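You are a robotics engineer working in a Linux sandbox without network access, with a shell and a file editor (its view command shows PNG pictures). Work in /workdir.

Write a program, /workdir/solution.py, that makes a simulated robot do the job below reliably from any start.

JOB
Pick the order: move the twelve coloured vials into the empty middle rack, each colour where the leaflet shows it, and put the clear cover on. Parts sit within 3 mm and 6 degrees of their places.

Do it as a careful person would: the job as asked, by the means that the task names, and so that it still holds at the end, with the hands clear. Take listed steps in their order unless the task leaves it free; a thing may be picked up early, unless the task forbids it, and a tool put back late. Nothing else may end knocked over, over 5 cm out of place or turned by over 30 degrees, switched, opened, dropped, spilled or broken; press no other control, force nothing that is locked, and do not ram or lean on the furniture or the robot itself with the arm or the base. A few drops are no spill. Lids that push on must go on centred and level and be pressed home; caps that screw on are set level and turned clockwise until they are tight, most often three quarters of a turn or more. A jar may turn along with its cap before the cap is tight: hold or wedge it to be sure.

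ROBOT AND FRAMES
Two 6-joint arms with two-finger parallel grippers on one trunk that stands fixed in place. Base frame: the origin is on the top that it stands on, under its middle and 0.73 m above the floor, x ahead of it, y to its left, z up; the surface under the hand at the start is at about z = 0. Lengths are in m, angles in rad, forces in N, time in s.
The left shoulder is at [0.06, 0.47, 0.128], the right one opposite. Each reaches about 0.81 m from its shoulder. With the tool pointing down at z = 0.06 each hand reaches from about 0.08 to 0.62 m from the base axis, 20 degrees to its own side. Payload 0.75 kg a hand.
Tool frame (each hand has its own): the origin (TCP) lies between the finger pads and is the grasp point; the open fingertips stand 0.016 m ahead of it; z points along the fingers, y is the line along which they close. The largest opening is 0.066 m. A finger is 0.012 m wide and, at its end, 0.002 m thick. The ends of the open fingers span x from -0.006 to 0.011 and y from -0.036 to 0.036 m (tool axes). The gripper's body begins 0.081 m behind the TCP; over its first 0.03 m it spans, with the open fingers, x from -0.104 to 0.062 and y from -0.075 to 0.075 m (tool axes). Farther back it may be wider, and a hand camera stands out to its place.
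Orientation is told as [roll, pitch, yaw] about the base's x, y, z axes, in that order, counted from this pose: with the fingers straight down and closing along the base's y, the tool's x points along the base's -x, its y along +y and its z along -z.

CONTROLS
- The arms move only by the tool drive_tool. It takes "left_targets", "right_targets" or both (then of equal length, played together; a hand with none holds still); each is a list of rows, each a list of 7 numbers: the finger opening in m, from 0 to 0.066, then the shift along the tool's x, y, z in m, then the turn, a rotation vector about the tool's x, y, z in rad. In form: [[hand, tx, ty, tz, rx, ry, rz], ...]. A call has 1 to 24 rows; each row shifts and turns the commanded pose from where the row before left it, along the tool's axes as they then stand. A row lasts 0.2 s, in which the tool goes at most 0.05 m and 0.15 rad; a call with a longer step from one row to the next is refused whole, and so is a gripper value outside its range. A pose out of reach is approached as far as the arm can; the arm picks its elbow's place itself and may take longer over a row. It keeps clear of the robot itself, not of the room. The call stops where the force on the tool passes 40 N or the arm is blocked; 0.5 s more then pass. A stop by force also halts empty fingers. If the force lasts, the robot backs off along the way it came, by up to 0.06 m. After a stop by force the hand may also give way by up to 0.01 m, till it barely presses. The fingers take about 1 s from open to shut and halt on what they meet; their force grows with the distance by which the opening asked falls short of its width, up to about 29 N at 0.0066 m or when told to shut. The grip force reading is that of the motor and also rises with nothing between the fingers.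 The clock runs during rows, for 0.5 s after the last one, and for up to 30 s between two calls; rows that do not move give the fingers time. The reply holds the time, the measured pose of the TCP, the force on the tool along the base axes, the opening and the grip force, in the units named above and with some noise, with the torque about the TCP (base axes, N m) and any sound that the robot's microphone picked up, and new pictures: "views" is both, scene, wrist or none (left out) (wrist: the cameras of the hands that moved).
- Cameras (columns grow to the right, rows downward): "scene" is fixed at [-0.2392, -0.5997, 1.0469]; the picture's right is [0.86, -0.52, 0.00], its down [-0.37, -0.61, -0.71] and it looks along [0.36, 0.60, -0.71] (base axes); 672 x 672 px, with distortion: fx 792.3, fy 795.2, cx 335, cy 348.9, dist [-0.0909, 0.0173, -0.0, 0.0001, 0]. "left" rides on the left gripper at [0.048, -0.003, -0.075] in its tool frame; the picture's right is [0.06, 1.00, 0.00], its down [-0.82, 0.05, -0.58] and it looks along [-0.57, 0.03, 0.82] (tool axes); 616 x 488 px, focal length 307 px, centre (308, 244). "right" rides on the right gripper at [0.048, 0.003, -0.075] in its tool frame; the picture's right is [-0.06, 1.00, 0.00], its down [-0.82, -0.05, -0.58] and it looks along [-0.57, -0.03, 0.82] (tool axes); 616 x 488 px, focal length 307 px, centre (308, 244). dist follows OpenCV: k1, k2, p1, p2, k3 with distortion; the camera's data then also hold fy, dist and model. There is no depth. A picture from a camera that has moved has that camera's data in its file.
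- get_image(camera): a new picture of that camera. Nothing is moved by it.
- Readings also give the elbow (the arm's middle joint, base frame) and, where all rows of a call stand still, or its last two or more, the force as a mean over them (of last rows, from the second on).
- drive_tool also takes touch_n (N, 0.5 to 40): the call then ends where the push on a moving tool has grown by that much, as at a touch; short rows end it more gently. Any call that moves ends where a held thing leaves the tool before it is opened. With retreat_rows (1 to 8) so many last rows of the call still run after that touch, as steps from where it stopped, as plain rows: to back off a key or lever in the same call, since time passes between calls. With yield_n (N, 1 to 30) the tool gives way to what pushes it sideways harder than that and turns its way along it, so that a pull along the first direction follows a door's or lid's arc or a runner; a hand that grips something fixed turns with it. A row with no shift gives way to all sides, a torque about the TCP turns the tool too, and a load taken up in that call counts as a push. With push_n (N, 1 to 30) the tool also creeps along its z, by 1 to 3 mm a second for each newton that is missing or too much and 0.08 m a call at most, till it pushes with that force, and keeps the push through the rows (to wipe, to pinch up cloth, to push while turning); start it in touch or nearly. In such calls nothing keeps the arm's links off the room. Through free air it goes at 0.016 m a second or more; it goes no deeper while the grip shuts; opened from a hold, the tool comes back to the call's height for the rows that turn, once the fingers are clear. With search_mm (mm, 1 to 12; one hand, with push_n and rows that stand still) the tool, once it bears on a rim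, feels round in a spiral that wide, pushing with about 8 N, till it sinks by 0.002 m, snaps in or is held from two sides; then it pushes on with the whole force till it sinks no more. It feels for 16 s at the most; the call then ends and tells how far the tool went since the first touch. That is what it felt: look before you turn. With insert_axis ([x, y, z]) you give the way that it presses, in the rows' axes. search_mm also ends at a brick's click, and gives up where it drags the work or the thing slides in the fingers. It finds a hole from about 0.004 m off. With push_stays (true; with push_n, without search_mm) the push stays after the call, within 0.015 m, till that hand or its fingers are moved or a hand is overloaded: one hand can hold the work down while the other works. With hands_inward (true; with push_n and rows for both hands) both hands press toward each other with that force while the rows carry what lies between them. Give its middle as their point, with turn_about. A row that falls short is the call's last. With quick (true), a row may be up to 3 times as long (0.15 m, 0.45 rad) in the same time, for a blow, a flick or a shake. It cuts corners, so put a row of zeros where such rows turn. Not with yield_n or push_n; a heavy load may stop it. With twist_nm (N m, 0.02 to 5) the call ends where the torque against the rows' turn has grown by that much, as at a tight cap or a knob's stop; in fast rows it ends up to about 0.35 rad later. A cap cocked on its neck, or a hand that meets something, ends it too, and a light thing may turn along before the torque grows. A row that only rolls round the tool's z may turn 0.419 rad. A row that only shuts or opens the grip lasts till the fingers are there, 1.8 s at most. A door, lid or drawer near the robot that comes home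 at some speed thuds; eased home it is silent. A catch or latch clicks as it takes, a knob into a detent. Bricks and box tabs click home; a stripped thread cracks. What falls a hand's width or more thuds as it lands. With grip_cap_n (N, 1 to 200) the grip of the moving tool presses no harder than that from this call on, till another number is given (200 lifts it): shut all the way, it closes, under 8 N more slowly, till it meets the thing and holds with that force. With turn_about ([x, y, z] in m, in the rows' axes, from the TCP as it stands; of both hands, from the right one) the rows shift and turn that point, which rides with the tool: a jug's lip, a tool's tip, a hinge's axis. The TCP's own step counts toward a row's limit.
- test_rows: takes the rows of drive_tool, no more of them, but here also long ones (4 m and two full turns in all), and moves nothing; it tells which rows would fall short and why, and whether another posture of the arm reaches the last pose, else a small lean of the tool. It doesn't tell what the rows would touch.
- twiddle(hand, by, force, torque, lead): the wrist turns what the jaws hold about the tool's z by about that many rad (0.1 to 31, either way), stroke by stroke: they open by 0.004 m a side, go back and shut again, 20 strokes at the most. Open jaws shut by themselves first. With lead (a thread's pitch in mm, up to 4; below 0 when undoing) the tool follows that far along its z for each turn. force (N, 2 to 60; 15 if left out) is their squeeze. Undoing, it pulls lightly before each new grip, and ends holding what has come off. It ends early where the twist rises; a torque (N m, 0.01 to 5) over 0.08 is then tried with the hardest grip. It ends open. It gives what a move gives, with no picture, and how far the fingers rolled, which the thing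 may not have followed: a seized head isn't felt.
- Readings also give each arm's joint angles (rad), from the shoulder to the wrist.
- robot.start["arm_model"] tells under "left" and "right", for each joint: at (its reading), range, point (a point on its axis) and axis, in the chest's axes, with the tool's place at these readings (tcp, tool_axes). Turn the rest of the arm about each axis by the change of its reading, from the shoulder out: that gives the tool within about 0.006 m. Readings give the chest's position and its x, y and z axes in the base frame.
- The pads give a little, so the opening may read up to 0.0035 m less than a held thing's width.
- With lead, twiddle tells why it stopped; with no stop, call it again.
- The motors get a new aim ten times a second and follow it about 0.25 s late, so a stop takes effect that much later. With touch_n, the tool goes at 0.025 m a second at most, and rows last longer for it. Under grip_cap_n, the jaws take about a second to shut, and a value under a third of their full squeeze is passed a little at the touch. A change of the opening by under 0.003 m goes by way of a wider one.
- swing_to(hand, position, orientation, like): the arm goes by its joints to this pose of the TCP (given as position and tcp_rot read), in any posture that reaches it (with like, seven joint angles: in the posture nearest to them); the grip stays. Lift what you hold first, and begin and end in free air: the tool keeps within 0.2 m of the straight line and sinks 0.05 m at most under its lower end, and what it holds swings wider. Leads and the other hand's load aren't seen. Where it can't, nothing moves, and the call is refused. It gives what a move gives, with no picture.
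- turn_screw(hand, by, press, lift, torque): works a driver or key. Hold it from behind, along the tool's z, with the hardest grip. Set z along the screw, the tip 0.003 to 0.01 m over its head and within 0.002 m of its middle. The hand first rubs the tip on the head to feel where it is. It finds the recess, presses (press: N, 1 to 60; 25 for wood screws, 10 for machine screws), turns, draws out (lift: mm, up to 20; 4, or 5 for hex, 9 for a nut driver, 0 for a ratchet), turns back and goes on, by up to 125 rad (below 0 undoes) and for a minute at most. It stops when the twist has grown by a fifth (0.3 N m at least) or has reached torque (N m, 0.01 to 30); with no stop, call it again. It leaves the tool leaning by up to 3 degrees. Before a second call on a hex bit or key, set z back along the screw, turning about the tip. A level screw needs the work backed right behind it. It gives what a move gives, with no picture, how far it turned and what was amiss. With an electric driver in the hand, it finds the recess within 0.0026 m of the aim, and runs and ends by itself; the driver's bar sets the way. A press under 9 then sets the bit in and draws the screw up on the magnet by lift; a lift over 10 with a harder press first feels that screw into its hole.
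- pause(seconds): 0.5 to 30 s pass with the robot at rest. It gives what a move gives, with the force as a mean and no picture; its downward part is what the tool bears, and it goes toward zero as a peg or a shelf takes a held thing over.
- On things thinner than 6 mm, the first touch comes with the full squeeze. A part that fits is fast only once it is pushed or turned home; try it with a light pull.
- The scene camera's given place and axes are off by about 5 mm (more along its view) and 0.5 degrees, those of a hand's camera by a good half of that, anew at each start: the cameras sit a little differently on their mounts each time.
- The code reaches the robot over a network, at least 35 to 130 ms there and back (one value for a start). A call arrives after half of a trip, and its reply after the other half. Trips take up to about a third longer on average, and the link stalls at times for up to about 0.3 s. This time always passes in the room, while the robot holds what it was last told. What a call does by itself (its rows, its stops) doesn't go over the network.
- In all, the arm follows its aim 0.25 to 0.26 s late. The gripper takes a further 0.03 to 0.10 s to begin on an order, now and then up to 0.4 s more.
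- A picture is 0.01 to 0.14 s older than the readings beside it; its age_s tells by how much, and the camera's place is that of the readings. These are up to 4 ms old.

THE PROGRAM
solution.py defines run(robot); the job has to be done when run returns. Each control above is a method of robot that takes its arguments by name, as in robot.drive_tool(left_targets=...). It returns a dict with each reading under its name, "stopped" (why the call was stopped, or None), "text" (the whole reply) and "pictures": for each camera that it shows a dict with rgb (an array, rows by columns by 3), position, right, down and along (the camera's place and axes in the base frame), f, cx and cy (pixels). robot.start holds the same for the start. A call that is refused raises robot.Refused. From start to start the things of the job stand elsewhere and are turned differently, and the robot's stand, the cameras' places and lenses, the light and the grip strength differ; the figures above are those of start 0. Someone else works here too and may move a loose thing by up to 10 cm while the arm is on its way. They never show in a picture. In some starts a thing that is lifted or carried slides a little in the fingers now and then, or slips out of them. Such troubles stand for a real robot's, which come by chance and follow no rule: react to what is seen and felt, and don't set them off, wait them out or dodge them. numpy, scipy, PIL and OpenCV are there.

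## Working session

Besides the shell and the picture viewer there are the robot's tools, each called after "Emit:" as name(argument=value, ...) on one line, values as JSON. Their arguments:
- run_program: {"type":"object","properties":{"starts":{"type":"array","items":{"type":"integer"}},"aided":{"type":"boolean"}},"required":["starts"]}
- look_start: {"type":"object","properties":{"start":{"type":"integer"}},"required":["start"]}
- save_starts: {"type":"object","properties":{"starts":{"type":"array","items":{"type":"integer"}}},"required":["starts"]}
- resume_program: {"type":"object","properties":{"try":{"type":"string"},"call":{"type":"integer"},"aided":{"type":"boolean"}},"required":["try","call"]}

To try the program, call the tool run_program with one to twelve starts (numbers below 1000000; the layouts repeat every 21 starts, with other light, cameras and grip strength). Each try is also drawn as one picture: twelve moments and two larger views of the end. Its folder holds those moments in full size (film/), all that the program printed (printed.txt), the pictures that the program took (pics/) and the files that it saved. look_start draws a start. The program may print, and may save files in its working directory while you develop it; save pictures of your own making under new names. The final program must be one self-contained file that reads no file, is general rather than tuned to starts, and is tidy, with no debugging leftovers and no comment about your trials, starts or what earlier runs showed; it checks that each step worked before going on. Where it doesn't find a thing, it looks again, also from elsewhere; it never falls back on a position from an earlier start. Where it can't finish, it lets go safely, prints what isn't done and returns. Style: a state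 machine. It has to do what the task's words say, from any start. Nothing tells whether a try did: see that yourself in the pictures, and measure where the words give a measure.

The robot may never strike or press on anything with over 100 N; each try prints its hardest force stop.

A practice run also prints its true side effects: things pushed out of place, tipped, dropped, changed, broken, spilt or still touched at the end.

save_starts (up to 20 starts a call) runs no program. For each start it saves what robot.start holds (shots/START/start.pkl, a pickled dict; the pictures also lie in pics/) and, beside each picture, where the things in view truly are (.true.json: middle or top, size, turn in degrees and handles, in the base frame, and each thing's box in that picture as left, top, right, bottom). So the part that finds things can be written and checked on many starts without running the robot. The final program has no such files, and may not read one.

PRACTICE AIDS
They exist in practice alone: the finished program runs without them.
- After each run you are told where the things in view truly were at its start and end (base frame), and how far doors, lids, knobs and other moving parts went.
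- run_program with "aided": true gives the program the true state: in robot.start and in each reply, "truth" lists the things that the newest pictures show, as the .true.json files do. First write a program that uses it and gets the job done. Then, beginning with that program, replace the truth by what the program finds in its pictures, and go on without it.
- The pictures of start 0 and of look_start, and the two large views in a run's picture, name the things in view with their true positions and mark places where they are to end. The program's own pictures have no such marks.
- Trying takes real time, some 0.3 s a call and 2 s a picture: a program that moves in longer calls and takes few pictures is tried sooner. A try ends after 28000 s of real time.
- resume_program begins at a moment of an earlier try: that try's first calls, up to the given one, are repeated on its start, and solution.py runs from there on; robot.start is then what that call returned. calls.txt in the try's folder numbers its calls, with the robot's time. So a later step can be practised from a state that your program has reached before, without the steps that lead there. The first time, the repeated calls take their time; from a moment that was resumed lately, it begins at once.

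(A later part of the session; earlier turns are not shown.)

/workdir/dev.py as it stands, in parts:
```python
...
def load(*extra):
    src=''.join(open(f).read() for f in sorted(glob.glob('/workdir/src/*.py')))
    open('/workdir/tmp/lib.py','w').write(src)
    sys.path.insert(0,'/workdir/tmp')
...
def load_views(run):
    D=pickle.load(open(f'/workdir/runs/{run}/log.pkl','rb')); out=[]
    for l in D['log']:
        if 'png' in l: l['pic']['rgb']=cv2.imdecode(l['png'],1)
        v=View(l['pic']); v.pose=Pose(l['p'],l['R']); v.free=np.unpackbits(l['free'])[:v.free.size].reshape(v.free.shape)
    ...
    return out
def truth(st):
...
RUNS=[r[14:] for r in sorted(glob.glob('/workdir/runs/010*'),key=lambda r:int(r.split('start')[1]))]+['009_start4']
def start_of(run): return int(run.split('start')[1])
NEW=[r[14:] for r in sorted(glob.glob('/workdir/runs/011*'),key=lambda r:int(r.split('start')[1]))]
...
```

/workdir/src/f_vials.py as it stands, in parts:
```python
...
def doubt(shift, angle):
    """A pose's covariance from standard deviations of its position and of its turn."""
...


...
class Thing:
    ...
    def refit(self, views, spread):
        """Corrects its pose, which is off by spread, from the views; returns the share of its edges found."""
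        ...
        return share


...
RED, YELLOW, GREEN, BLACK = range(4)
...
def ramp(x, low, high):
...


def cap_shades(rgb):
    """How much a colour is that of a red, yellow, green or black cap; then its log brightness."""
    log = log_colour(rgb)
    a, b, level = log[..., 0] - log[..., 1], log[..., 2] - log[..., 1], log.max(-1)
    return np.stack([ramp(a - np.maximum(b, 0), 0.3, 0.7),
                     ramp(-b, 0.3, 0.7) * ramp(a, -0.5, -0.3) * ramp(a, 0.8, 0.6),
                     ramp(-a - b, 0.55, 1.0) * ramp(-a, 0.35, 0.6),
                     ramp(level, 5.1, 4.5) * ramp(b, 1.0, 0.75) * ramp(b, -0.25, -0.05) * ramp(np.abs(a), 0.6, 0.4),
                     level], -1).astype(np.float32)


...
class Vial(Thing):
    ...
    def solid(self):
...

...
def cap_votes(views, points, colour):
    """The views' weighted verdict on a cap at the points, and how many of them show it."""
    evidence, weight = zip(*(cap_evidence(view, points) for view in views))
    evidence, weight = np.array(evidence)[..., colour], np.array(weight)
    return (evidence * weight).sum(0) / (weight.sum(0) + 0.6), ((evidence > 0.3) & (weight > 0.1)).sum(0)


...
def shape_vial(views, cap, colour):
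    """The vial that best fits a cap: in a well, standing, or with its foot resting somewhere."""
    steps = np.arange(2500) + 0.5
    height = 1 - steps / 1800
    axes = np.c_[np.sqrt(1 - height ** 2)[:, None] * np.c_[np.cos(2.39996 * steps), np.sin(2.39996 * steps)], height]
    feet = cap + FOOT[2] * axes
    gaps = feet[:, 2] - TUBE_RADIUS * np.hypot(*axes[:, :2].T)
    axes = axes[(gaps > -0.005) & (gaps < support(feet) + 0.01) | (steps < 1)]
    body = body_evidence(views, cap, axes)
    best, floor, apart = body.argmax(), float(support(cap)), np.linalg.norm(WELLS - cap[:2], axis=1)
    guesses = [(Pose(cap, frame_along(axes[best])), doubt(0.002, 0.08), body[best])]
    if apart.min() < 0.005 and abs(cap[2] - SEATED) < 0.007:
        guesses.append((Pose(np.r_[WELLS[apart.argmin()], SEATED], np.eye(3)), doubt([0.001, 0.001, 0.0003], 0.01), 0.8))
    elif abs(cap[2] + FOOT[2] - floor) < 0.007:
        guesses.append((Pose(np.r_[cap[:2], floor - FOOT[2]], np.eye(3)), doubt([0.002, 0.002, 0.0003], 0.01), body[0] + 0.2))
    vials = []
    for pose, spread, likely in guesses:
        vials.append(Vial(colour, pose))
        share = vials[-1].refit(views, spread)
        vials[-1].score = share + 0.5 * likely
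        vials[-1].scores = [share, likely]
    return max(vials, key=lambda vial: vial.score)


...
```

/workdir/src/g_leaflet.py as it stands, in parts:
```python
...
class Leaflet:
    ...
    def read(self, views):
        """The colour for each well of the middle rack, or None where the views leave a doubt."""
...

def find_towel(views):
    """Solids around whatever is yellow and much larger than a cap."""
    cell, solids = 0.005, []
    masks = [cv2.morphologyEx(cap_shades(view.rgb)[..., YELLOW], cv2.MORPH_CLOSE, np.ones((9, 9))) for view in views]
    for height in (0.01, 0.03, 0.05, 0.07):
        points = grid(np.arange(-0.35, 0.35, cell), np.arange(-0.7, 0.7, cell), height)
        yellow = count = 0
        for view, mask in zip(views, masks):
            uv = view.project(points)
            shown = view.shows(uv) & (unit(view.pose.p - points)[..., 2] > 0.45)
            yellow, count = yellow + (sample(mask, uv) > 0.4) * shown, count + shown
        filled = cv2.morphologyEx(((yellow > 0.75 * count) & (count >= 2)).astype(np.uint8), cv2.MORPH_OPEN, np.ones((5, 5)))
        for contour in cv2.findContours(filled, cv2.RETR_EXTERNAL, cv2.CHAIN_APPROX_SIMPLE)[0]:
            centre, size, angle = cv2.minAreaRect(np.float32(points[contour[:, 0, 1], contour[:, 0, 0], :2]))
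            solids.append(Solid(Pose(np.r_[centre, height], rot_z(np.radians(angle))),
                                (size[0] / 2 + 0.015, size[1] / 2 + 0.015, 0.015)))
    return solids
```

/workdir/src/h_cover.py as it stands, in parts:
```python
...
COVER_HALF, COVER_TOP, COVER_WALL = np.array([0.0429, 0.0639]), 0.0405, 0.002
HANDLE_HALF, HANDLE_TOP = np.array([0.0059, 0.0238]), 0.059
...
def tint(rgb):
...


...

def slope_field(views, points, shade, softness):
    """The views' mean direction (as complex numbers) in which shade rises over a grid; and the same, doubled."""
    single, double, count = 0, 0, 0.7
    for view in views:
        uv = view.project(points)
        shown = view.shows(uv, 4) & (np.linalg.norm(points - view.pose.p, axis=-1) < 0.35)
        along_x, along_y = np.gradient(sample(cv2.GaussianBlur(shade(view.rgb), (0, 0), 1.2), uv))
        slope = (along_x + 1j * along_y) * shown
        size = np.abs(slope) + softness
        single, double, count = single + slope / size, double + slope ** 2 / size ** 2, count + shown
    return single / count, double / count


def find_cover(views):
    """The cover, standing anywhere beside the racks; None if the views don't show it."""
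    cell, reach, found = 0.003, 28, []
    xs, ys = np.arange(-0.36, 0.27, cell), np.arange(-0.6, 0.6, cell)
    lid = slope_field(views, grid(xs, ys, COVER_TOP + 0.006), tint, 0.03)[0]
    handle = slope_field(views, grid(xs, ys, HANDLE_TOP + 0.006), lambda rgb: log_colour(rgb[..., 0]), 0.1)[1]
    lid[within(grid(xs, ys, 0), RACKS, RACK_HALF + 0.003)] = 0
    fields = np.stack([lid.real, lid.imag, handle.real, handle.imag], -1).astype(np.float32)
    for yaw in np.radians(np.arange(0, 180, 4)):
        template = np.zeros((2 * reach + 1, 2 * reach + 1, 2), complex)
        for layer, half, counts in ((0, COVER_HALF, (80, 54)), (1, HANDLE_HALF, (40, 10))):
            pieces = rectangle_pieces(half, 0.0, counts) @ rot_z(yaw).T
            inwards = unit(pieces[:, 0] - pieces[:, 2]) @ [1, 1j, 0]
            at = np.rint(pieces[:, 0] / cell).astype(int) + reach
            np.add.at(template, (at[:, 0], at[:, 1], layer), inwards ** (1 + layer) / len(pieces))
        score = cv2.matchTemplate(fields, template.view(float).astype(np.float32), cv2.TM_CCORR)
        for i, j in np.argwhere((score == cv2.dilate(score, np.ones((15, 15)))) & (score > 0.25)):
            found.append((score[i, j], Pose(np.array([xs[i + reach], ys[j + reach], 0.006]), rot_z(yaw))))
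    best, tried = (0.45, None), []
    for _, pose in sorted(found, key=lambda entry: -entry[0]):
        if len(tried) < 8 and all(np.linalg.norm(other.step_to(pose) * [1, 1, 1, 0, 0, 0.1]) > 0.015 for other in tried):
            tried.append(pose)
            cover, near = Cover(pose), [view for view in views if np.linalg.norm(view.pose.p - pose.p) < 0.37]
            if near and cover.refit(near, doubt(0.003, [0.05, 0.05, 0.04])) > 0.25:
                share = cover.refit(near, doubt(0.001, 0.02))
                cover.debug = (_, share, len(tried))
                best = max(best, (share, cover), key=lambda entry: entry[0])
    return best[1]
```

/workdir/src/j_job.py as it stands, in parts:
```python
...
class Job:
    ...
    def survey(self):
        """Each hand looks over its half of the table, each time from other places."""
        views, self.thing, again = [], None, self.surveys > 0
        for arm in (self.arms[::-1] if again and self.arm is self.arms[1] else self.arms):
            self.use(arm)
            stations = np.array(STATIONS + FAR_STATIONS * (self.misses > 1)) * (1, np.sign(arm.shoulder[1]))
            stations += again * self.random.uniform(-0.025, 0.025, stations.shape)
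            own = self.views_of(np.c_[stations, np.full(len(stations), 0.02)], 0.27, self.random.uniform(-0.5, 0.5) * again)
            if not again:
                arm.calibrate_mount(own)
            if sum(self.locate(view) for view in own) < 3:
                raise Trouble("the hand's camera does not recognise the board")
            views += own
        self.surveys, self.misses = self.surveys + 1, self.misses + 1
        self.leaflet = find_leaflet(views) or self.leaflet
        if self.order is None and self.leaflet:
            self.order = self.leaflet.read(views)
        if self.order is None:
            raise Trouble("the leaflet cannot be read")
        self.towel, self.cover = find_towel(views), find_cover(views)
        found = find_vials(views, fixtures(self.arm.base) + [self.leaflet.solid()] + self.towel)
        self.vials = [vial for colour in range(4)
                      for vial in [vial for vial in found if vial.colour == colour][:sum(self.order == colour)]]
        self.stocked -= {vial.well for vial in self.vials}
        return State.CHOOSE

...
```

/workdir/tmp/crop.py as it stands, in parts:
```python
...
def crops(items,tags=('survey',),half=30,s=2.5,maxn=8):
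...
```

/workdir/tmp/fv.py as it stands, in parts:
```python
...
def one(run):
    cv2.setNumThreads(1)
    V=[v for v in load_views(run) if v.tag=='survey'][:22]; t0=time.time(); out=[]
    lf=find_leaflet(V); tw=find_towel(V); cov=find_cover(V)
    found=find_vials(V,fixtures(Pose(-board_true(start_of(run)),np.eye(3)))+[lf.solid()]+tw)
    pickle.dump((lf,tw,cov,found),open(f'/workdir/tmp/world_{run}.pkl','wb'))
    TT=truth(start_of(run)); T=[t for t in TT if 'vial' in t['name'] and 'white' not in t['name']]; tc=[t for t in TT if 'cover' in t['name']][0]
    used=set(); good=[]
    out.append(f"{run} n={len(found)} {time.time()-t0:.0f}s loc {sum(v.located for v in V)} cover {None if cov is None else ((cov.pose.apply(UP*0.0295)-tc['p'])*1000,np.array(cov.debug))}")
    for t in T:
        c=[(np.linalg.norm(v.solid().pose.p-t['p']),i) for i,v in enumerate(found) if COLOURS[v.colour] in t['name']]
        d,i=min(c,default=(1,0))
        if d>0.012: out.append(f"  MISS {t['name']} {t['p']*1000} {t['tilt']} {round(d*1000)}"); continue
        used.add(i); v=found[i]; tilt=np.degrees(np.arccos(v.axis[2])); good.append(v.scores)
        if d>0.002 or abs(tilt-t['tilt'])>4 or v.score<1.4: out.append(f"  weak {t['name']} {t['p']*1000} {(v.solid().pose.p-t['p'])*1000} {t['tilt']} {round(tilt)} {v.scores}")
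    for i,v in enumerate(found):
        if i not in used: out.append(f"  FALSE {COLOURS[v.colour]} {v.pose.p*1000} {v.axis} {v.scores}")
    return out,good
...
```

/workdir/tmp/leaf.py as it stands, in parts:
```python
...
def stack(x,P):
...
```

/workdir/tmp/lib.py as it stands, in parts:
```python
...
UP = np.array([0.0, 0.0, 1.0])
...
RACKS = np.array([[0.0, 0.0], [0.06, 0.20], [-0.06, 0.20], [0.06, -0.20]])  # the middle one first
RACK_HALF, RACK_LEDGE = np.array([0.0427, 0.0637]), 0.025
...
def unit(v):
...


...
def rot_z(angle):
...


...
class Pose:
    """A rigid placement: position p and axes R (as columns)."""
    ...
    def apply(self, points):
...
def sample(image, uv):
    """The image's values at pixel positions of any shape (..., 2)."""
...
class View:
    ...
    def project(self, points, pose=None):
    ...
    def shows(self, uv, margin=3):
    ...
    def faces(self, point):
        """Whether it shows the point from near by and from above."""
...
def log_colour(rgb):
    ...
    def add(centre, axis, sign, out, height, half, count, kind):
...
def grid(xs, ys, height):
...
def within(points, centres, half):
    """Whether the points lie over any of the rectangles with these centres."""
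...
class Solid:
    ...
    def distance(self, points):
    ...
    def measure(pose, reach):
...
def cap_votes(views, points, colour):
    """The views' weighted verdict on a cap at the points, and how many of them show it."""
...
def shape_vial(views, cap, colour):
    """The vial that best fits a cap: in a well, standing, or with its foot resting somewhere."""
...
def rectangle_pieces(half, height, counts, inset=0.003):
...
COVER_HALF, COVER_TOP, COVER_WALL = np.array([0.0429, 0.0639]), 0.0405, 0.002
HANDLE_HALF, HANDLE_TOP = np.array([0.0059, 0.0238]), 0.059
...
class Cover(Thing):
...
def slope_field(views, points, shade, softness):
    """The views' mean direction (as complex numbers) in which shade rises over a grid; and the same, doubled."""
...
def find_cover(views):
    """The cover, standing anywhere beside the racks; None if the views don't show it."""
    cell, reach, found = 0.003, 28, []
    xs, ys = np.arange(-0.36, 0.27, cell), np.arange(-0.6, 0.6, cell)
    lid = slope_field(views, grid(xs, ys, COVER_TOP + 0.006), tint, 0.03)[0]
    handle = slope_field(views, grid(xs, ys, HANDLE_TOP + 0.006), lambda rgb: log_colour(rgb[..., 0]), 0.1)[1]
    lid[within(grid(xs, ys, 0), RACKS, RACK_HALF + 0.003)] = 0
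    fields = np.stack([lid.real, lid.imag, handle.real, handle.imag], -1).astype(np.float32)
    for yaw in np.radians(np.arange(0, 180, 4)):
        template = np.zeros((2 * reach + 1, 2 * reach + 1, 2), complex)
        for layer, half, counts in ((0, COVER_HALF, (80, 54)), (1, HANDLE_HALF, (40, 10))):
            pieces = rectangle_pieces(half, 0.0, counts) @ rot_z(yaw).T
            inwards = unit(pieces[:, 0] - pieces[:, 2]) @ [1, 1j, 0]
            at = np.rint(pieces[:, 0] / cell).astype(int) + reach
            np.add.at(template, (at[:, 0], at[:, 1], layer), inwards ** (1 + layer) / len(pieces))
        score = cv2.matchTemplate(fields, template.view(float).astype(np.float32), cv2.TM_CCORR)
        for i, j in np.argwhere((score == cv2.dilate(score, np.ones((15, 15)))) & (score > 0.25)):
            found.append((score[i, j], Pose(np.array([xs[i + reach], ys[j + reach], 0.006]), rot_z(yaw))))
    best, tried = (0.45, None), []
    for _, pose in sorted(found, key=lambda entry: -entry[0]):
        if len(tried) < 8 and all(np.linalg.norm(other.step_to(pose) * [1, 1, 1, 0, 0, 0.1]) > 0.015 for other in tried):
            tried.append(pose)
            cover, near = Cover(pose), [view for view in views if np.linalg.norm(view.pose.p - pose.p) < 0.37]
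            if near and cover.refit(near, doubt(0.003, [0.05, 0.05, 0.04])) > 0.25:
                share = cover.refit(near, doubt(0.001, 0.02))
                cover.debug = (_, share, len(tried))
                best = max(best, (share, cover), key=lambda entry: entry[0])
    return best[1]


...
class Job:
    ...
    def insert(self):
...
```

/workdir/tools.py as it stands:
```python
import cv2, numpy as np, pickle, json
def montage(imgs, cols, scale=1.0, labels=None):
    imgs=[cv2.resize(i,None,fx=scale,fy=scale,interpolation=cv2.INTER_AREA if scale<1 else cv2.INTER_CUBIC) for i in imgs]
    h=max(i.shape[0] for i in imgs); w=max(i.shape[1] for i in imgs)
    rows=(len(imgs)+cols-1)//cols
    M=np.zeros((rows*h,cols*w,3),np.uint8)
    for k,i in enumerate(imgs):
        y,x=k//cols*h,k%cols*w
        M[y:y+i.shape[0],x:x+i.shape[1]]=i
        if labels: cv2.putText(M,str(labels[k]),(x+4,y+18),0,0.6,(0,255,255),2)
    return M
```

```bash
cd /workdir && python3 - <<'E'
import sys; sys.path.insert(0,'tmp')
from crop import *
crops([('011_start1',(-27,-324,41)),('011_start18',(-115,275,49)),('011_start1',(-60,-200,50))],half=45,s=2,maxn=8)
for run,p in (('011_start1',(-27,-324,41)),('011_start18',(-115,275,49))):
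    V=load_views(run); p=np.array(p)/1000; col=2 if run=='011_start1' else 0
    print(cap_votes(V,p[None],col)); v=shape_vial([v for v in V if v.faces(p)],p,col); print(v.pose.p*1000,v.axis,v.scores)
    lf,tw,cov,found=pickle.load(open(f'tmp/world_{run}.pkl','rb')); print([round(float(s.distance(p)),3) for s in tw])
E
```

```text
(array([0.77]), array([5]))
[ -27.   -324.24   41.07] [-0.01  0.    1.  ] [np.float64(0.8097014925373134), np.float64(0.38208688497543336)]
[0.167, 0.016, 0.156, -0.0, 0.002, 0.048]
(array([0.42]), array([2]))
[-114.99  275.38   49.07] [-0.  0.  1.] [np.float64(0.6982758620689655), np.float64(0.35288999250956943)]
[0.617, 0.641, 0.622, 0.641, 0.632, 0.634, 0.632]
```

View /workdir/tmp/a.png

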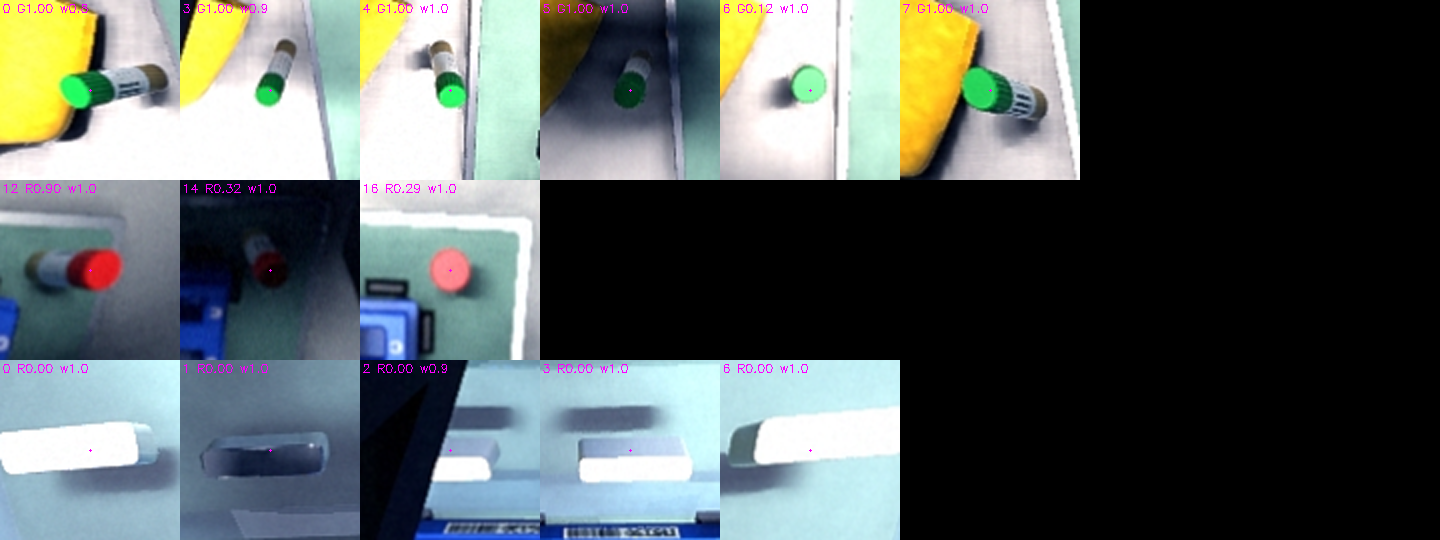

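```bash
cd /workdir && cat > tmp/ed.py <<'E'
def sub(path,*pairs):
    path='/workdir/'+path; s=open(path).read()
    for a,b in pairs:
        assert s.count(a)==1,(path,a,s.count(a))
        s=s.replace(a,b)
    open(path,'w').write(s)
def between(path,a,b):
    s=open('/workdir/'+path).read(); i=s.index(a); return s[i:s.index(b,i)] if b else s[i:]
E
python3 - <<'E'
import sys; sys.path.insert(0,'/workdir/tmp')
from ed import *
p='src/g_leaflet.py'
sub(p,(between(p,"def find_towel",None),'''class Towel:
    """A heap wherever the views show yellow that is much larger than a cap; it serves as a solid."""
    corner, cell, top, margin = np.array([-0.4, -0.8]), 0.004, 0.055, 0.002

    def __init__(self, views):
        points = grid(*(np.arange(low, -low, self.cell) for low in self.corner), 0.015)
        yellow, count = np.zeros((2, *points.shape[:2]))
        for view in views:
            mask = cv2.morphologyEx(cap_shades(view.rgb)[..., YELLOW], cv2.MORPH_CLOSE, np.ones((9, 9)))
            uv = view.project(points)
            shown = view.shows(uv) & (unit(view.pose.p - points)[..., 2] > 0.4)
            yellow, count = yellow + (sample(mask, uv) > 0.6) * shown, count + shown
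        filled = cv2.morphologyEx((yellow > 0.6 * count).astype(np.uint8), cv2.MORPH_OPEN, np.ones((7, 7)))
        filled = cv2.morphologyEx(filled, cv2.MORPH_CLOSE, np.ones((9, 9)))
        outside, inside = (cv2.distanceTransform(part, cv2.DIST_L2, 5) for part in (1 - filled, filled))
        self.beside = self.cell * (np.minimum(outside, 100) - inside)

    def distance(self, points):
        beside = sample(self.beside, (points[..., 1::-1] - self.corner[::-1]) / self.cell) if points.size else 0.0
        return np.maximum(np.maximum(beside, points[..., 2] - self.top), 0.7 * (points[..., 2] - 0.018 + beside))
'''))
sub('src/f_vials.py',("ramp(a - np.maximum(b, 0), 0.3, 0.7),","ramp(a - np.maximum(b, 0), 0.25, 0.55) * ramp(a + b, -0.1, 0.2),"),
("((evidence > 0.3) & (weight > 0.1))","((evidence > 0.2) & (weight > 0.1))"),
("vials[-1].score = share + 0.5 * likely","vials[-1].score = (share + 0.5 * likely) * (share > 0.42)"))
sub('src/j_job.py',("self.towel, self.cover = find_towel(views), find_cover(views)","self.towel, self.cover = [Towel(views)], find_cover(views)"))
sub('tmp/fv.py',("tw=find_towel(V)","tw=[Towel(V)]"))
E
cat > tmp/t.py <<'E'
import sys; sys.path.insert(0,'/workdir')
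from dev import *
ims=[]
for run in ('011_start1','011_start14','011_start6'):
    V=load_views(run); cell=0.003; xs, ys = np.arange(-0.36, 0.27, cell), np.arange(-0.6, 0.6, cell)
    lid = slope_field(V, grid(xs, ys, COVER_TOP + 0.006), tint, 0.03)[0]
    h = slope_field(V, grid(xs, ys, HANDLE_TOP + 0.006), lambda rgb: log_colour(rgb[..., 0]), 0.1)[1]
    t=Towel(V).distance(grid(xs,ys,0.01))<0
    for f in (lid,h):
        im=cv2.cvtColor(np.stack([(np.angle(f)%(2*np.pi))*90/np.pi,np.full(f.shape,255),np.clip(np.abs(f)*400,0,255)],-1).astype(np.uint8),cv2.COLOR_HSV2BGR); im[t]|=80
        ims.append(im[::-1,::-1][:,120:].copy())
    tc=[t for t in truth(start_of(run)) if 'cover' in t['name']][0]
    c=Cover(Pose(np.r_[tc['p'][:2],0.006],rot_z(np.radians(tc['yaw']-90)))); near=[v for v in V if np.linalg.norm(v.pose.p-c.pose.p)<0.37]
    print(c.refit(near,doubt(0.003, [0.05, 0.05, 0.04])),c.pose.p)
cv2.imwrite('/workdir/tmp/a.png',montage(ims,2,1.6))
E
python3 tmp/t.py
```

```text
0.581267217630854 [-0.06 -0.2   0.01]
0.6903225806451613 [-0.16 -0.17  0.01]
0.6586666666666666 [-0.08 -0.17  0.01]
```

View /workdir/tmp/a.png

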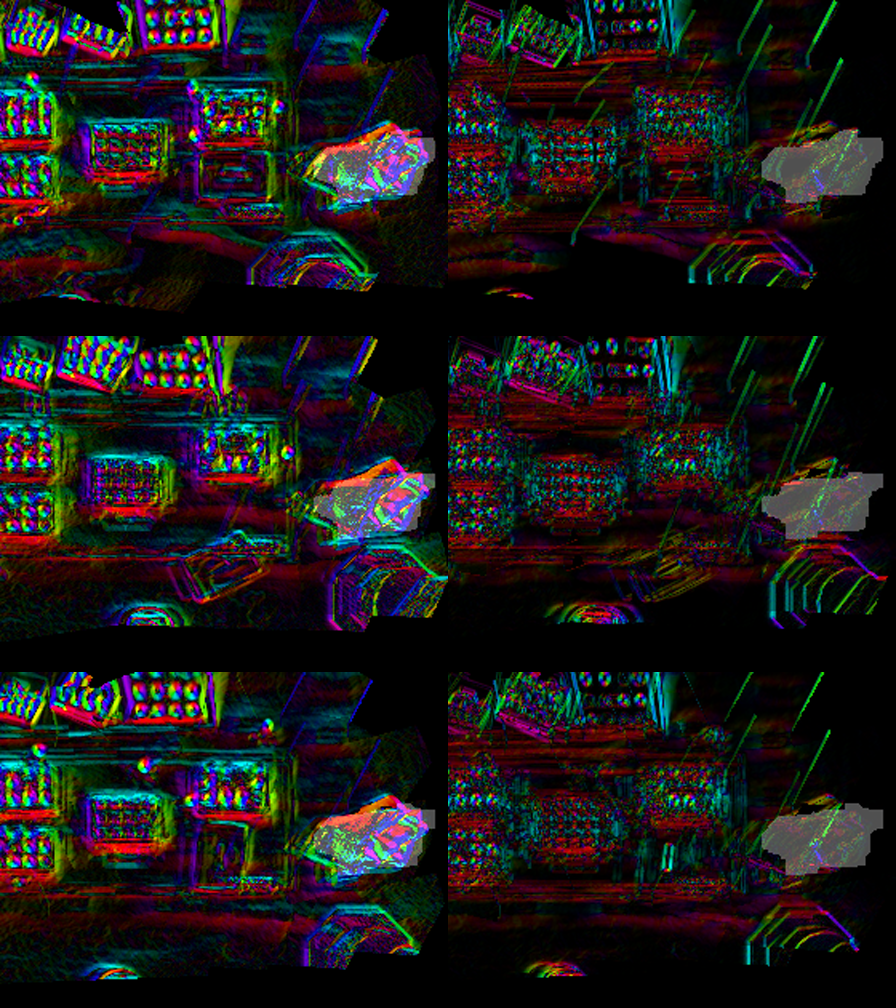

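```bash
cd /workdir && python3 - <<'E'
import sys; sys.path.insert(0,'/workdir/tmp')
from ed import *
p='src/h_cover.py'
sub(p,(between(p,"def slope_field","    best, tried"),'''def cover_maps(views, xs, ys):
    """Over a grid, the views' mean of: the direction in which it gets bluer at the height of the cover's lid,
    and how much brighter than its surroundings it is at the height of the handle."""
    total, count = 0, 0.7
    lid, handle = grid(xs, ys, COVER_TOP + 0.006), grid(xs, ys, HANDLE_TOP + 0.004)
    for view in views:
        uv = view.project(lid)
        shown = view.shows(uv, 4) & (np.linalg.norm(lid - view.pose.p, axis=-1) < 0.33)
        slope = np.stack(np.gradient(sample(cv2.GaussianBlur(tint(view.rgb), (0, 0), 1.5), uv)), -1)
        level = sample(log_colour(view.rgb[..., 0]), view.project(handle))
        maps = np.dstack([slope / (np.linalg.norm(slope, axis=-1, keepdims=True) + 0.015),
                          np.clip((level - cv2.medianBlur(level, 5)) / 0.1, 0, 0) + np.clip((level - cv2.blur(level, (11, 11))) / 0.2, -1, 1)])
        total, count = total + maps * shown[..., None], count + shown[..., None]
    return (total / count * ~within(lid, RACKS, RACK_HALF + 0.003)[..., None]).astype(np.float32)


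def find_cover(views):
    """The cover, standing anywhere beside the racks; None if the views don't show it."""
    cell, reach, found = 0.003, 28, []
    xs, ys = np.arange(-0.36, 0.25, cell), np.arange(-0.6, 0.6, cell)
    maps = cover_maps(views, xs, ys)
    for yaw in np.radians(np.arange(0, 180, 4)):
        template = np.zeros((2 * reach + 1, 2 * reach + 1, 3), np.float32)
        for half, counts, edge, bright in ((COVER_HALF, (80, 54), 1.0, 0.0), (HANDLE_HALF - 0.003, (40, 4), 0.0, 0.25),
                                           (HANDLE_HALF + 0.008, (30, 30), 0.0, -0.25)):
            pieces = rectangle_pieces(half, 0.0, counts, 0.0) @ rot_z(yaw).T
            at = np.rint(pieces[:, 0] / cell).astype(int) + reach
            values = edge * unit(pieces[:, 0] - pieces[:, 2]) + bright * UP
            np.add.at(template, (at[:, 0], at[:, 1]), values / len(pieces))
        score = cv2.matchTemplate(maps, template, cv2.TM_CCORR)
        for i, j in np.argwhere((score == cv2.dilate(score, np.ones((15, 15)))) & (score > 0.15)):
            found.append((score[i, j], Pose(np.array([xs[i + reach], ys[j + reach], 0.006]), rot_z(yaw))))
'''.replace("np.clip((level - cv2.medianBlur(level, 5)) / 0.1, 0, 0) + ","")),("len(tried) < 8","len(tried) < 16"))
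E
cat > tmp/fc.py <<'E'
import sys; sys.path.insert(0,'/workdir')
from dev import *
for run in eval(sys.argv[1]):
    V=[v for v in load_views(run) if v.tag=='survey'][:22]; t0=time.time()
    t=[t for t in truth(start_of(run)) if 'cover' in t['name']][0]
    c=find_cover(V)
    if c is None: print(run,'none'); continue
    y=c.pose.R[:,1]
    print(run,(c.pose.apply(UP*0.0295)-t['p'])*1000,round((np.degrees(np.arctan2(y[1],y[0]))-t['yaw']+90)%180-90,1),t['tilt'],np.degrees(np.arccos(c.pose.R[2,2])).round(1),np.array(c.debug),round(time.time()-t0,1))
E
OMP_NUM_THREADS=1 python3 tmp/fc.py NEW+RUNS | cut -c1-90;  OMP_NUM_THREADS=1 python3 tmp/fv.py NEW+RUNS | grep -v "weak\|cover" | cut -c1-120
```

```text
011_start1 [-0.15  0.06  0.08] -0.1 0 0.5 [0.3  0.58 4.  ] 1.7
011_start3 [-0.21  0.06 -0.2 ] 0.4 0 0.4 [0.51 0.65 2.  ] 2.0
011_start5 [-0.59  0.66 -0.91] 0.3 7 7.2 [0.31 0.67 5.  ] 1.6
011_start6 [ 0.2  -0.05 -0.73] 0.1 0 0.3 [0.48 0.66 1.  ] 1.7
011_start8 [-0.05 -0.04 -0.82] -0.3 0 0.1 [0.32 0.78 3.  ] 1.6
011_start9 [-0.02  0.31 -0.85] -0.4 0 0.6 [0.44 0.68 3.  ] 1.6
011_start12 [-0.29  0.22  0.09] -0.5 0 0.1 [0.5  0.69 2.  ] 1.9
011_start13 [ 0.04  0.41 -0.65] 0.3 5 5.5 [0.56 0.81 1.  ] 1.9
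011_start14 [-0.73  0.11 -0.17] -0.1 5 4.5 [0.32 0.69 6.  ] 1.4
011_start18 [ 0.01  0.04 -0.12] -0.2 0 0.4 [0.32 0.74 5.  ] 1.5
010_start0 [ 0.44 -0.44 -1.06] -0.2 0 0.7 [0.5  0.62 1.  ] 1.2
010_start2 [ 0.08  0.12 -0.65] 0.4 0 0.1 [0.5  0.73 1.  ] 1.2
010_start7 [ 0.67  0.35 -0.91] -0.3 0 0.6 [0.34 0.67 4.  ] 1.1
010_start8 [ 0.15 -0.25 -0.36] -0.3 0 0.0 [0.32 0.85 7.  ] 1.0
010_start10 [ 0.43 -0.16 -0.35] 0.1 6 5.8 [0.49 0.74 1.  ] 1.1
010_start11 [ 0.23  0.23 -0.05] -0.2 0 0.1 [0.32 0.61 7.  ] 1.0
010_start14 none
010_start15 [ 0.23  0.17 -0.41] 0.1 0 0.4 [0.48 0.78 1.  ] 1.0
010_start16 [-0.1   0.16 -0.12] 0.2 0 0.3 [0.51 0.66 1.  ] 1.2
010_start17 [ 0.27  0.05 -0.7 ] 0.3 0 0.2 [ 0.29  0.79 11.  ] 1.2
010_start19 [ 0.03  0.36 -0.52] 0.0 0 0.2 [ 0.29  0.76 15.  ] 1.1
010_start20 [-0.03  0.17 -0.59] -0.3 0 0.3 [0.35 0.81 3.  ] 1.0
009_start4 [ 0.25 -0.09 -0.65] 0.1 0 0.1 [0.4  0.81 2.  ] 1.0
  FALSE yellow [ -93.45 -488.69    5.91] [-0.01  0.98 -0.21] [0.5  0.52 0.5  1.12]multiprocessing.pool.RemoteTraceback: 
"""
Traceback (most recent call last):
  File "/workdir/tmp/fv.py", line 8, in one
    found=find_vials(V,fixtures(Pose(-board_true(start_of(run)),np.eye(3)))+[lf.solid()]+tw)
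  File "/workdir/tmp/lib.py", line 1040, in find_vials
    found.append(shape_vial([view for view in views if view.faces(cap)], cap, colour))
                 ~~~~~~~~~~^^^^^^^^^^^^^^^^^^^^^^^^^^^^^^^^^^^^^^^^^^^^^^^^^^^^^^^^^^
  File "/workdir/tmp/lib.py", line 1010, in shape_vial
    share = vials[-1].refit(views, spread)
  File "/workdir/tmp/lib.py", line 801, in refit
    self.pose, share = fit_body(views, self.pose, self, spread)
                       ~~~~~~~~^^^^^^^^^^^^^^^^^^^^^^^^^^^^^^^^
  File "/workdir/tmp/lib.py", line 765, in fit_body
    information, jacobian = np.linalg.inv(spread), measure(guess, 3)[2]
                                                   ~~~~~~~~~~~~~~~~~^^^
IndexError: list index out of range
"""

The above exception was the direct cause of the following exception:

Traceback (most recent call last):
  File "/workdir/tmp/fv.py", line 24, in <module>
    for out,good in Pool(2).imap(one,eval(sys.argv[1])): print('\n'.join(out)); G+=good
                    ~~~~~~~~~~~~^^^^^^^^^^^^^^^^^^^^^^^
IndexError: list index out of range
```

```bash
cd /workdir && python3 - <<'E'
import sys; sys.path.insert(0,'/workdir/tmp')
from ed import *
p='src/h_cover.py'
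sub(p,(between(p,"        maps = np.dstack","        total, count = total"),'''        size = np.linalg.norm(slope, axis=-1, keepdims=True)
        far_side = ((view.pose.p - lid)[..., :2] * slope).sum(-1, keepdims=True) > -0.005 * size
        maps = np.dstack([slope * far_side / (size + 0.01) / (1 + (size / K1) ** 2),
                          np.clip((level - cv2.blur(level, (11, 11))) / 0.2, -1, 1)])
'''),("def cover_maps","K1=0.15\nK2=0.25\ndef cover_maps"),("0.0, 0.25),","0.0, K2),"),("0.0, -0.25)","0.0, -K2)"),("    best, tried = (0.45","    find_cover.found=found\n    if K1<0: return\n    best, tried = (0.45"))
sub('src/f_vials.py',("measure(guess, 3)[2]\n","measure(guess, 3)[2] if views else ()\n"))
E
cat > tmp/t.py <<'E'
import sys; sys.path.insert(0,'/workdir')
from dev import *
import lib
D=[([v for v in load_views(run) if v.tag=='survey'][:22],[t for t in truth(start_of(run)) if 'cover' in t['name']][0]) for run in NEW+RUNS[3:11:2]+['010_start14']]
for K1,K2 in ((9,0.25),(0.15,0.25),(0.15,0.1),(0.08,0.1),(0.15,0.0)):
    lib.K1,lib.K2=-K1,K2; out=[]
    for V,t in D:
        find_cover(V); F=find_cover.found
        d=np.array([np.linalg.norm(p.p[:2]-t['p'][:2]) for s,p in F]); s=np.array([s for s,p in F])
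        out.append(s[d<0.008].max(initial=0)/s[d>0.02].max(initial=0.15))
    print(K1,K2,np.array(out))
E
python3 tmp/t.py
```

```text
9 0.25 [0.83 2.46 1.89 1.73 1.82 2.53 2.14 1.94 0.93 1.84 0.82 1.07 1.45 1.03 0.91]
0.15 0.25 [0.81 2.35 1.78 1.75 1.88 2.33 2.11 1.73 0.91 1.57 0.81 0.96 1.31 0.91 0.9 ]
0.15 0.1 [0.82 1.97 1.51 1.69 1.63 2.06 1.82 1.76 0.98 1.68 0.98 0.95 1.28 1.04 0.94]
0.08 0.1 [0.   1.94 1.42 1.74 1.62 1.95 1.74 1.48 0.   1.45 0.   0.81 1.15 0.   0.91]
0.15 0.0 [0.   1.59 1.25 1.23 1.4  1.42 1.56 1.4  0.   1.23 0.9  0.   1.12 0.   0.  ]
```

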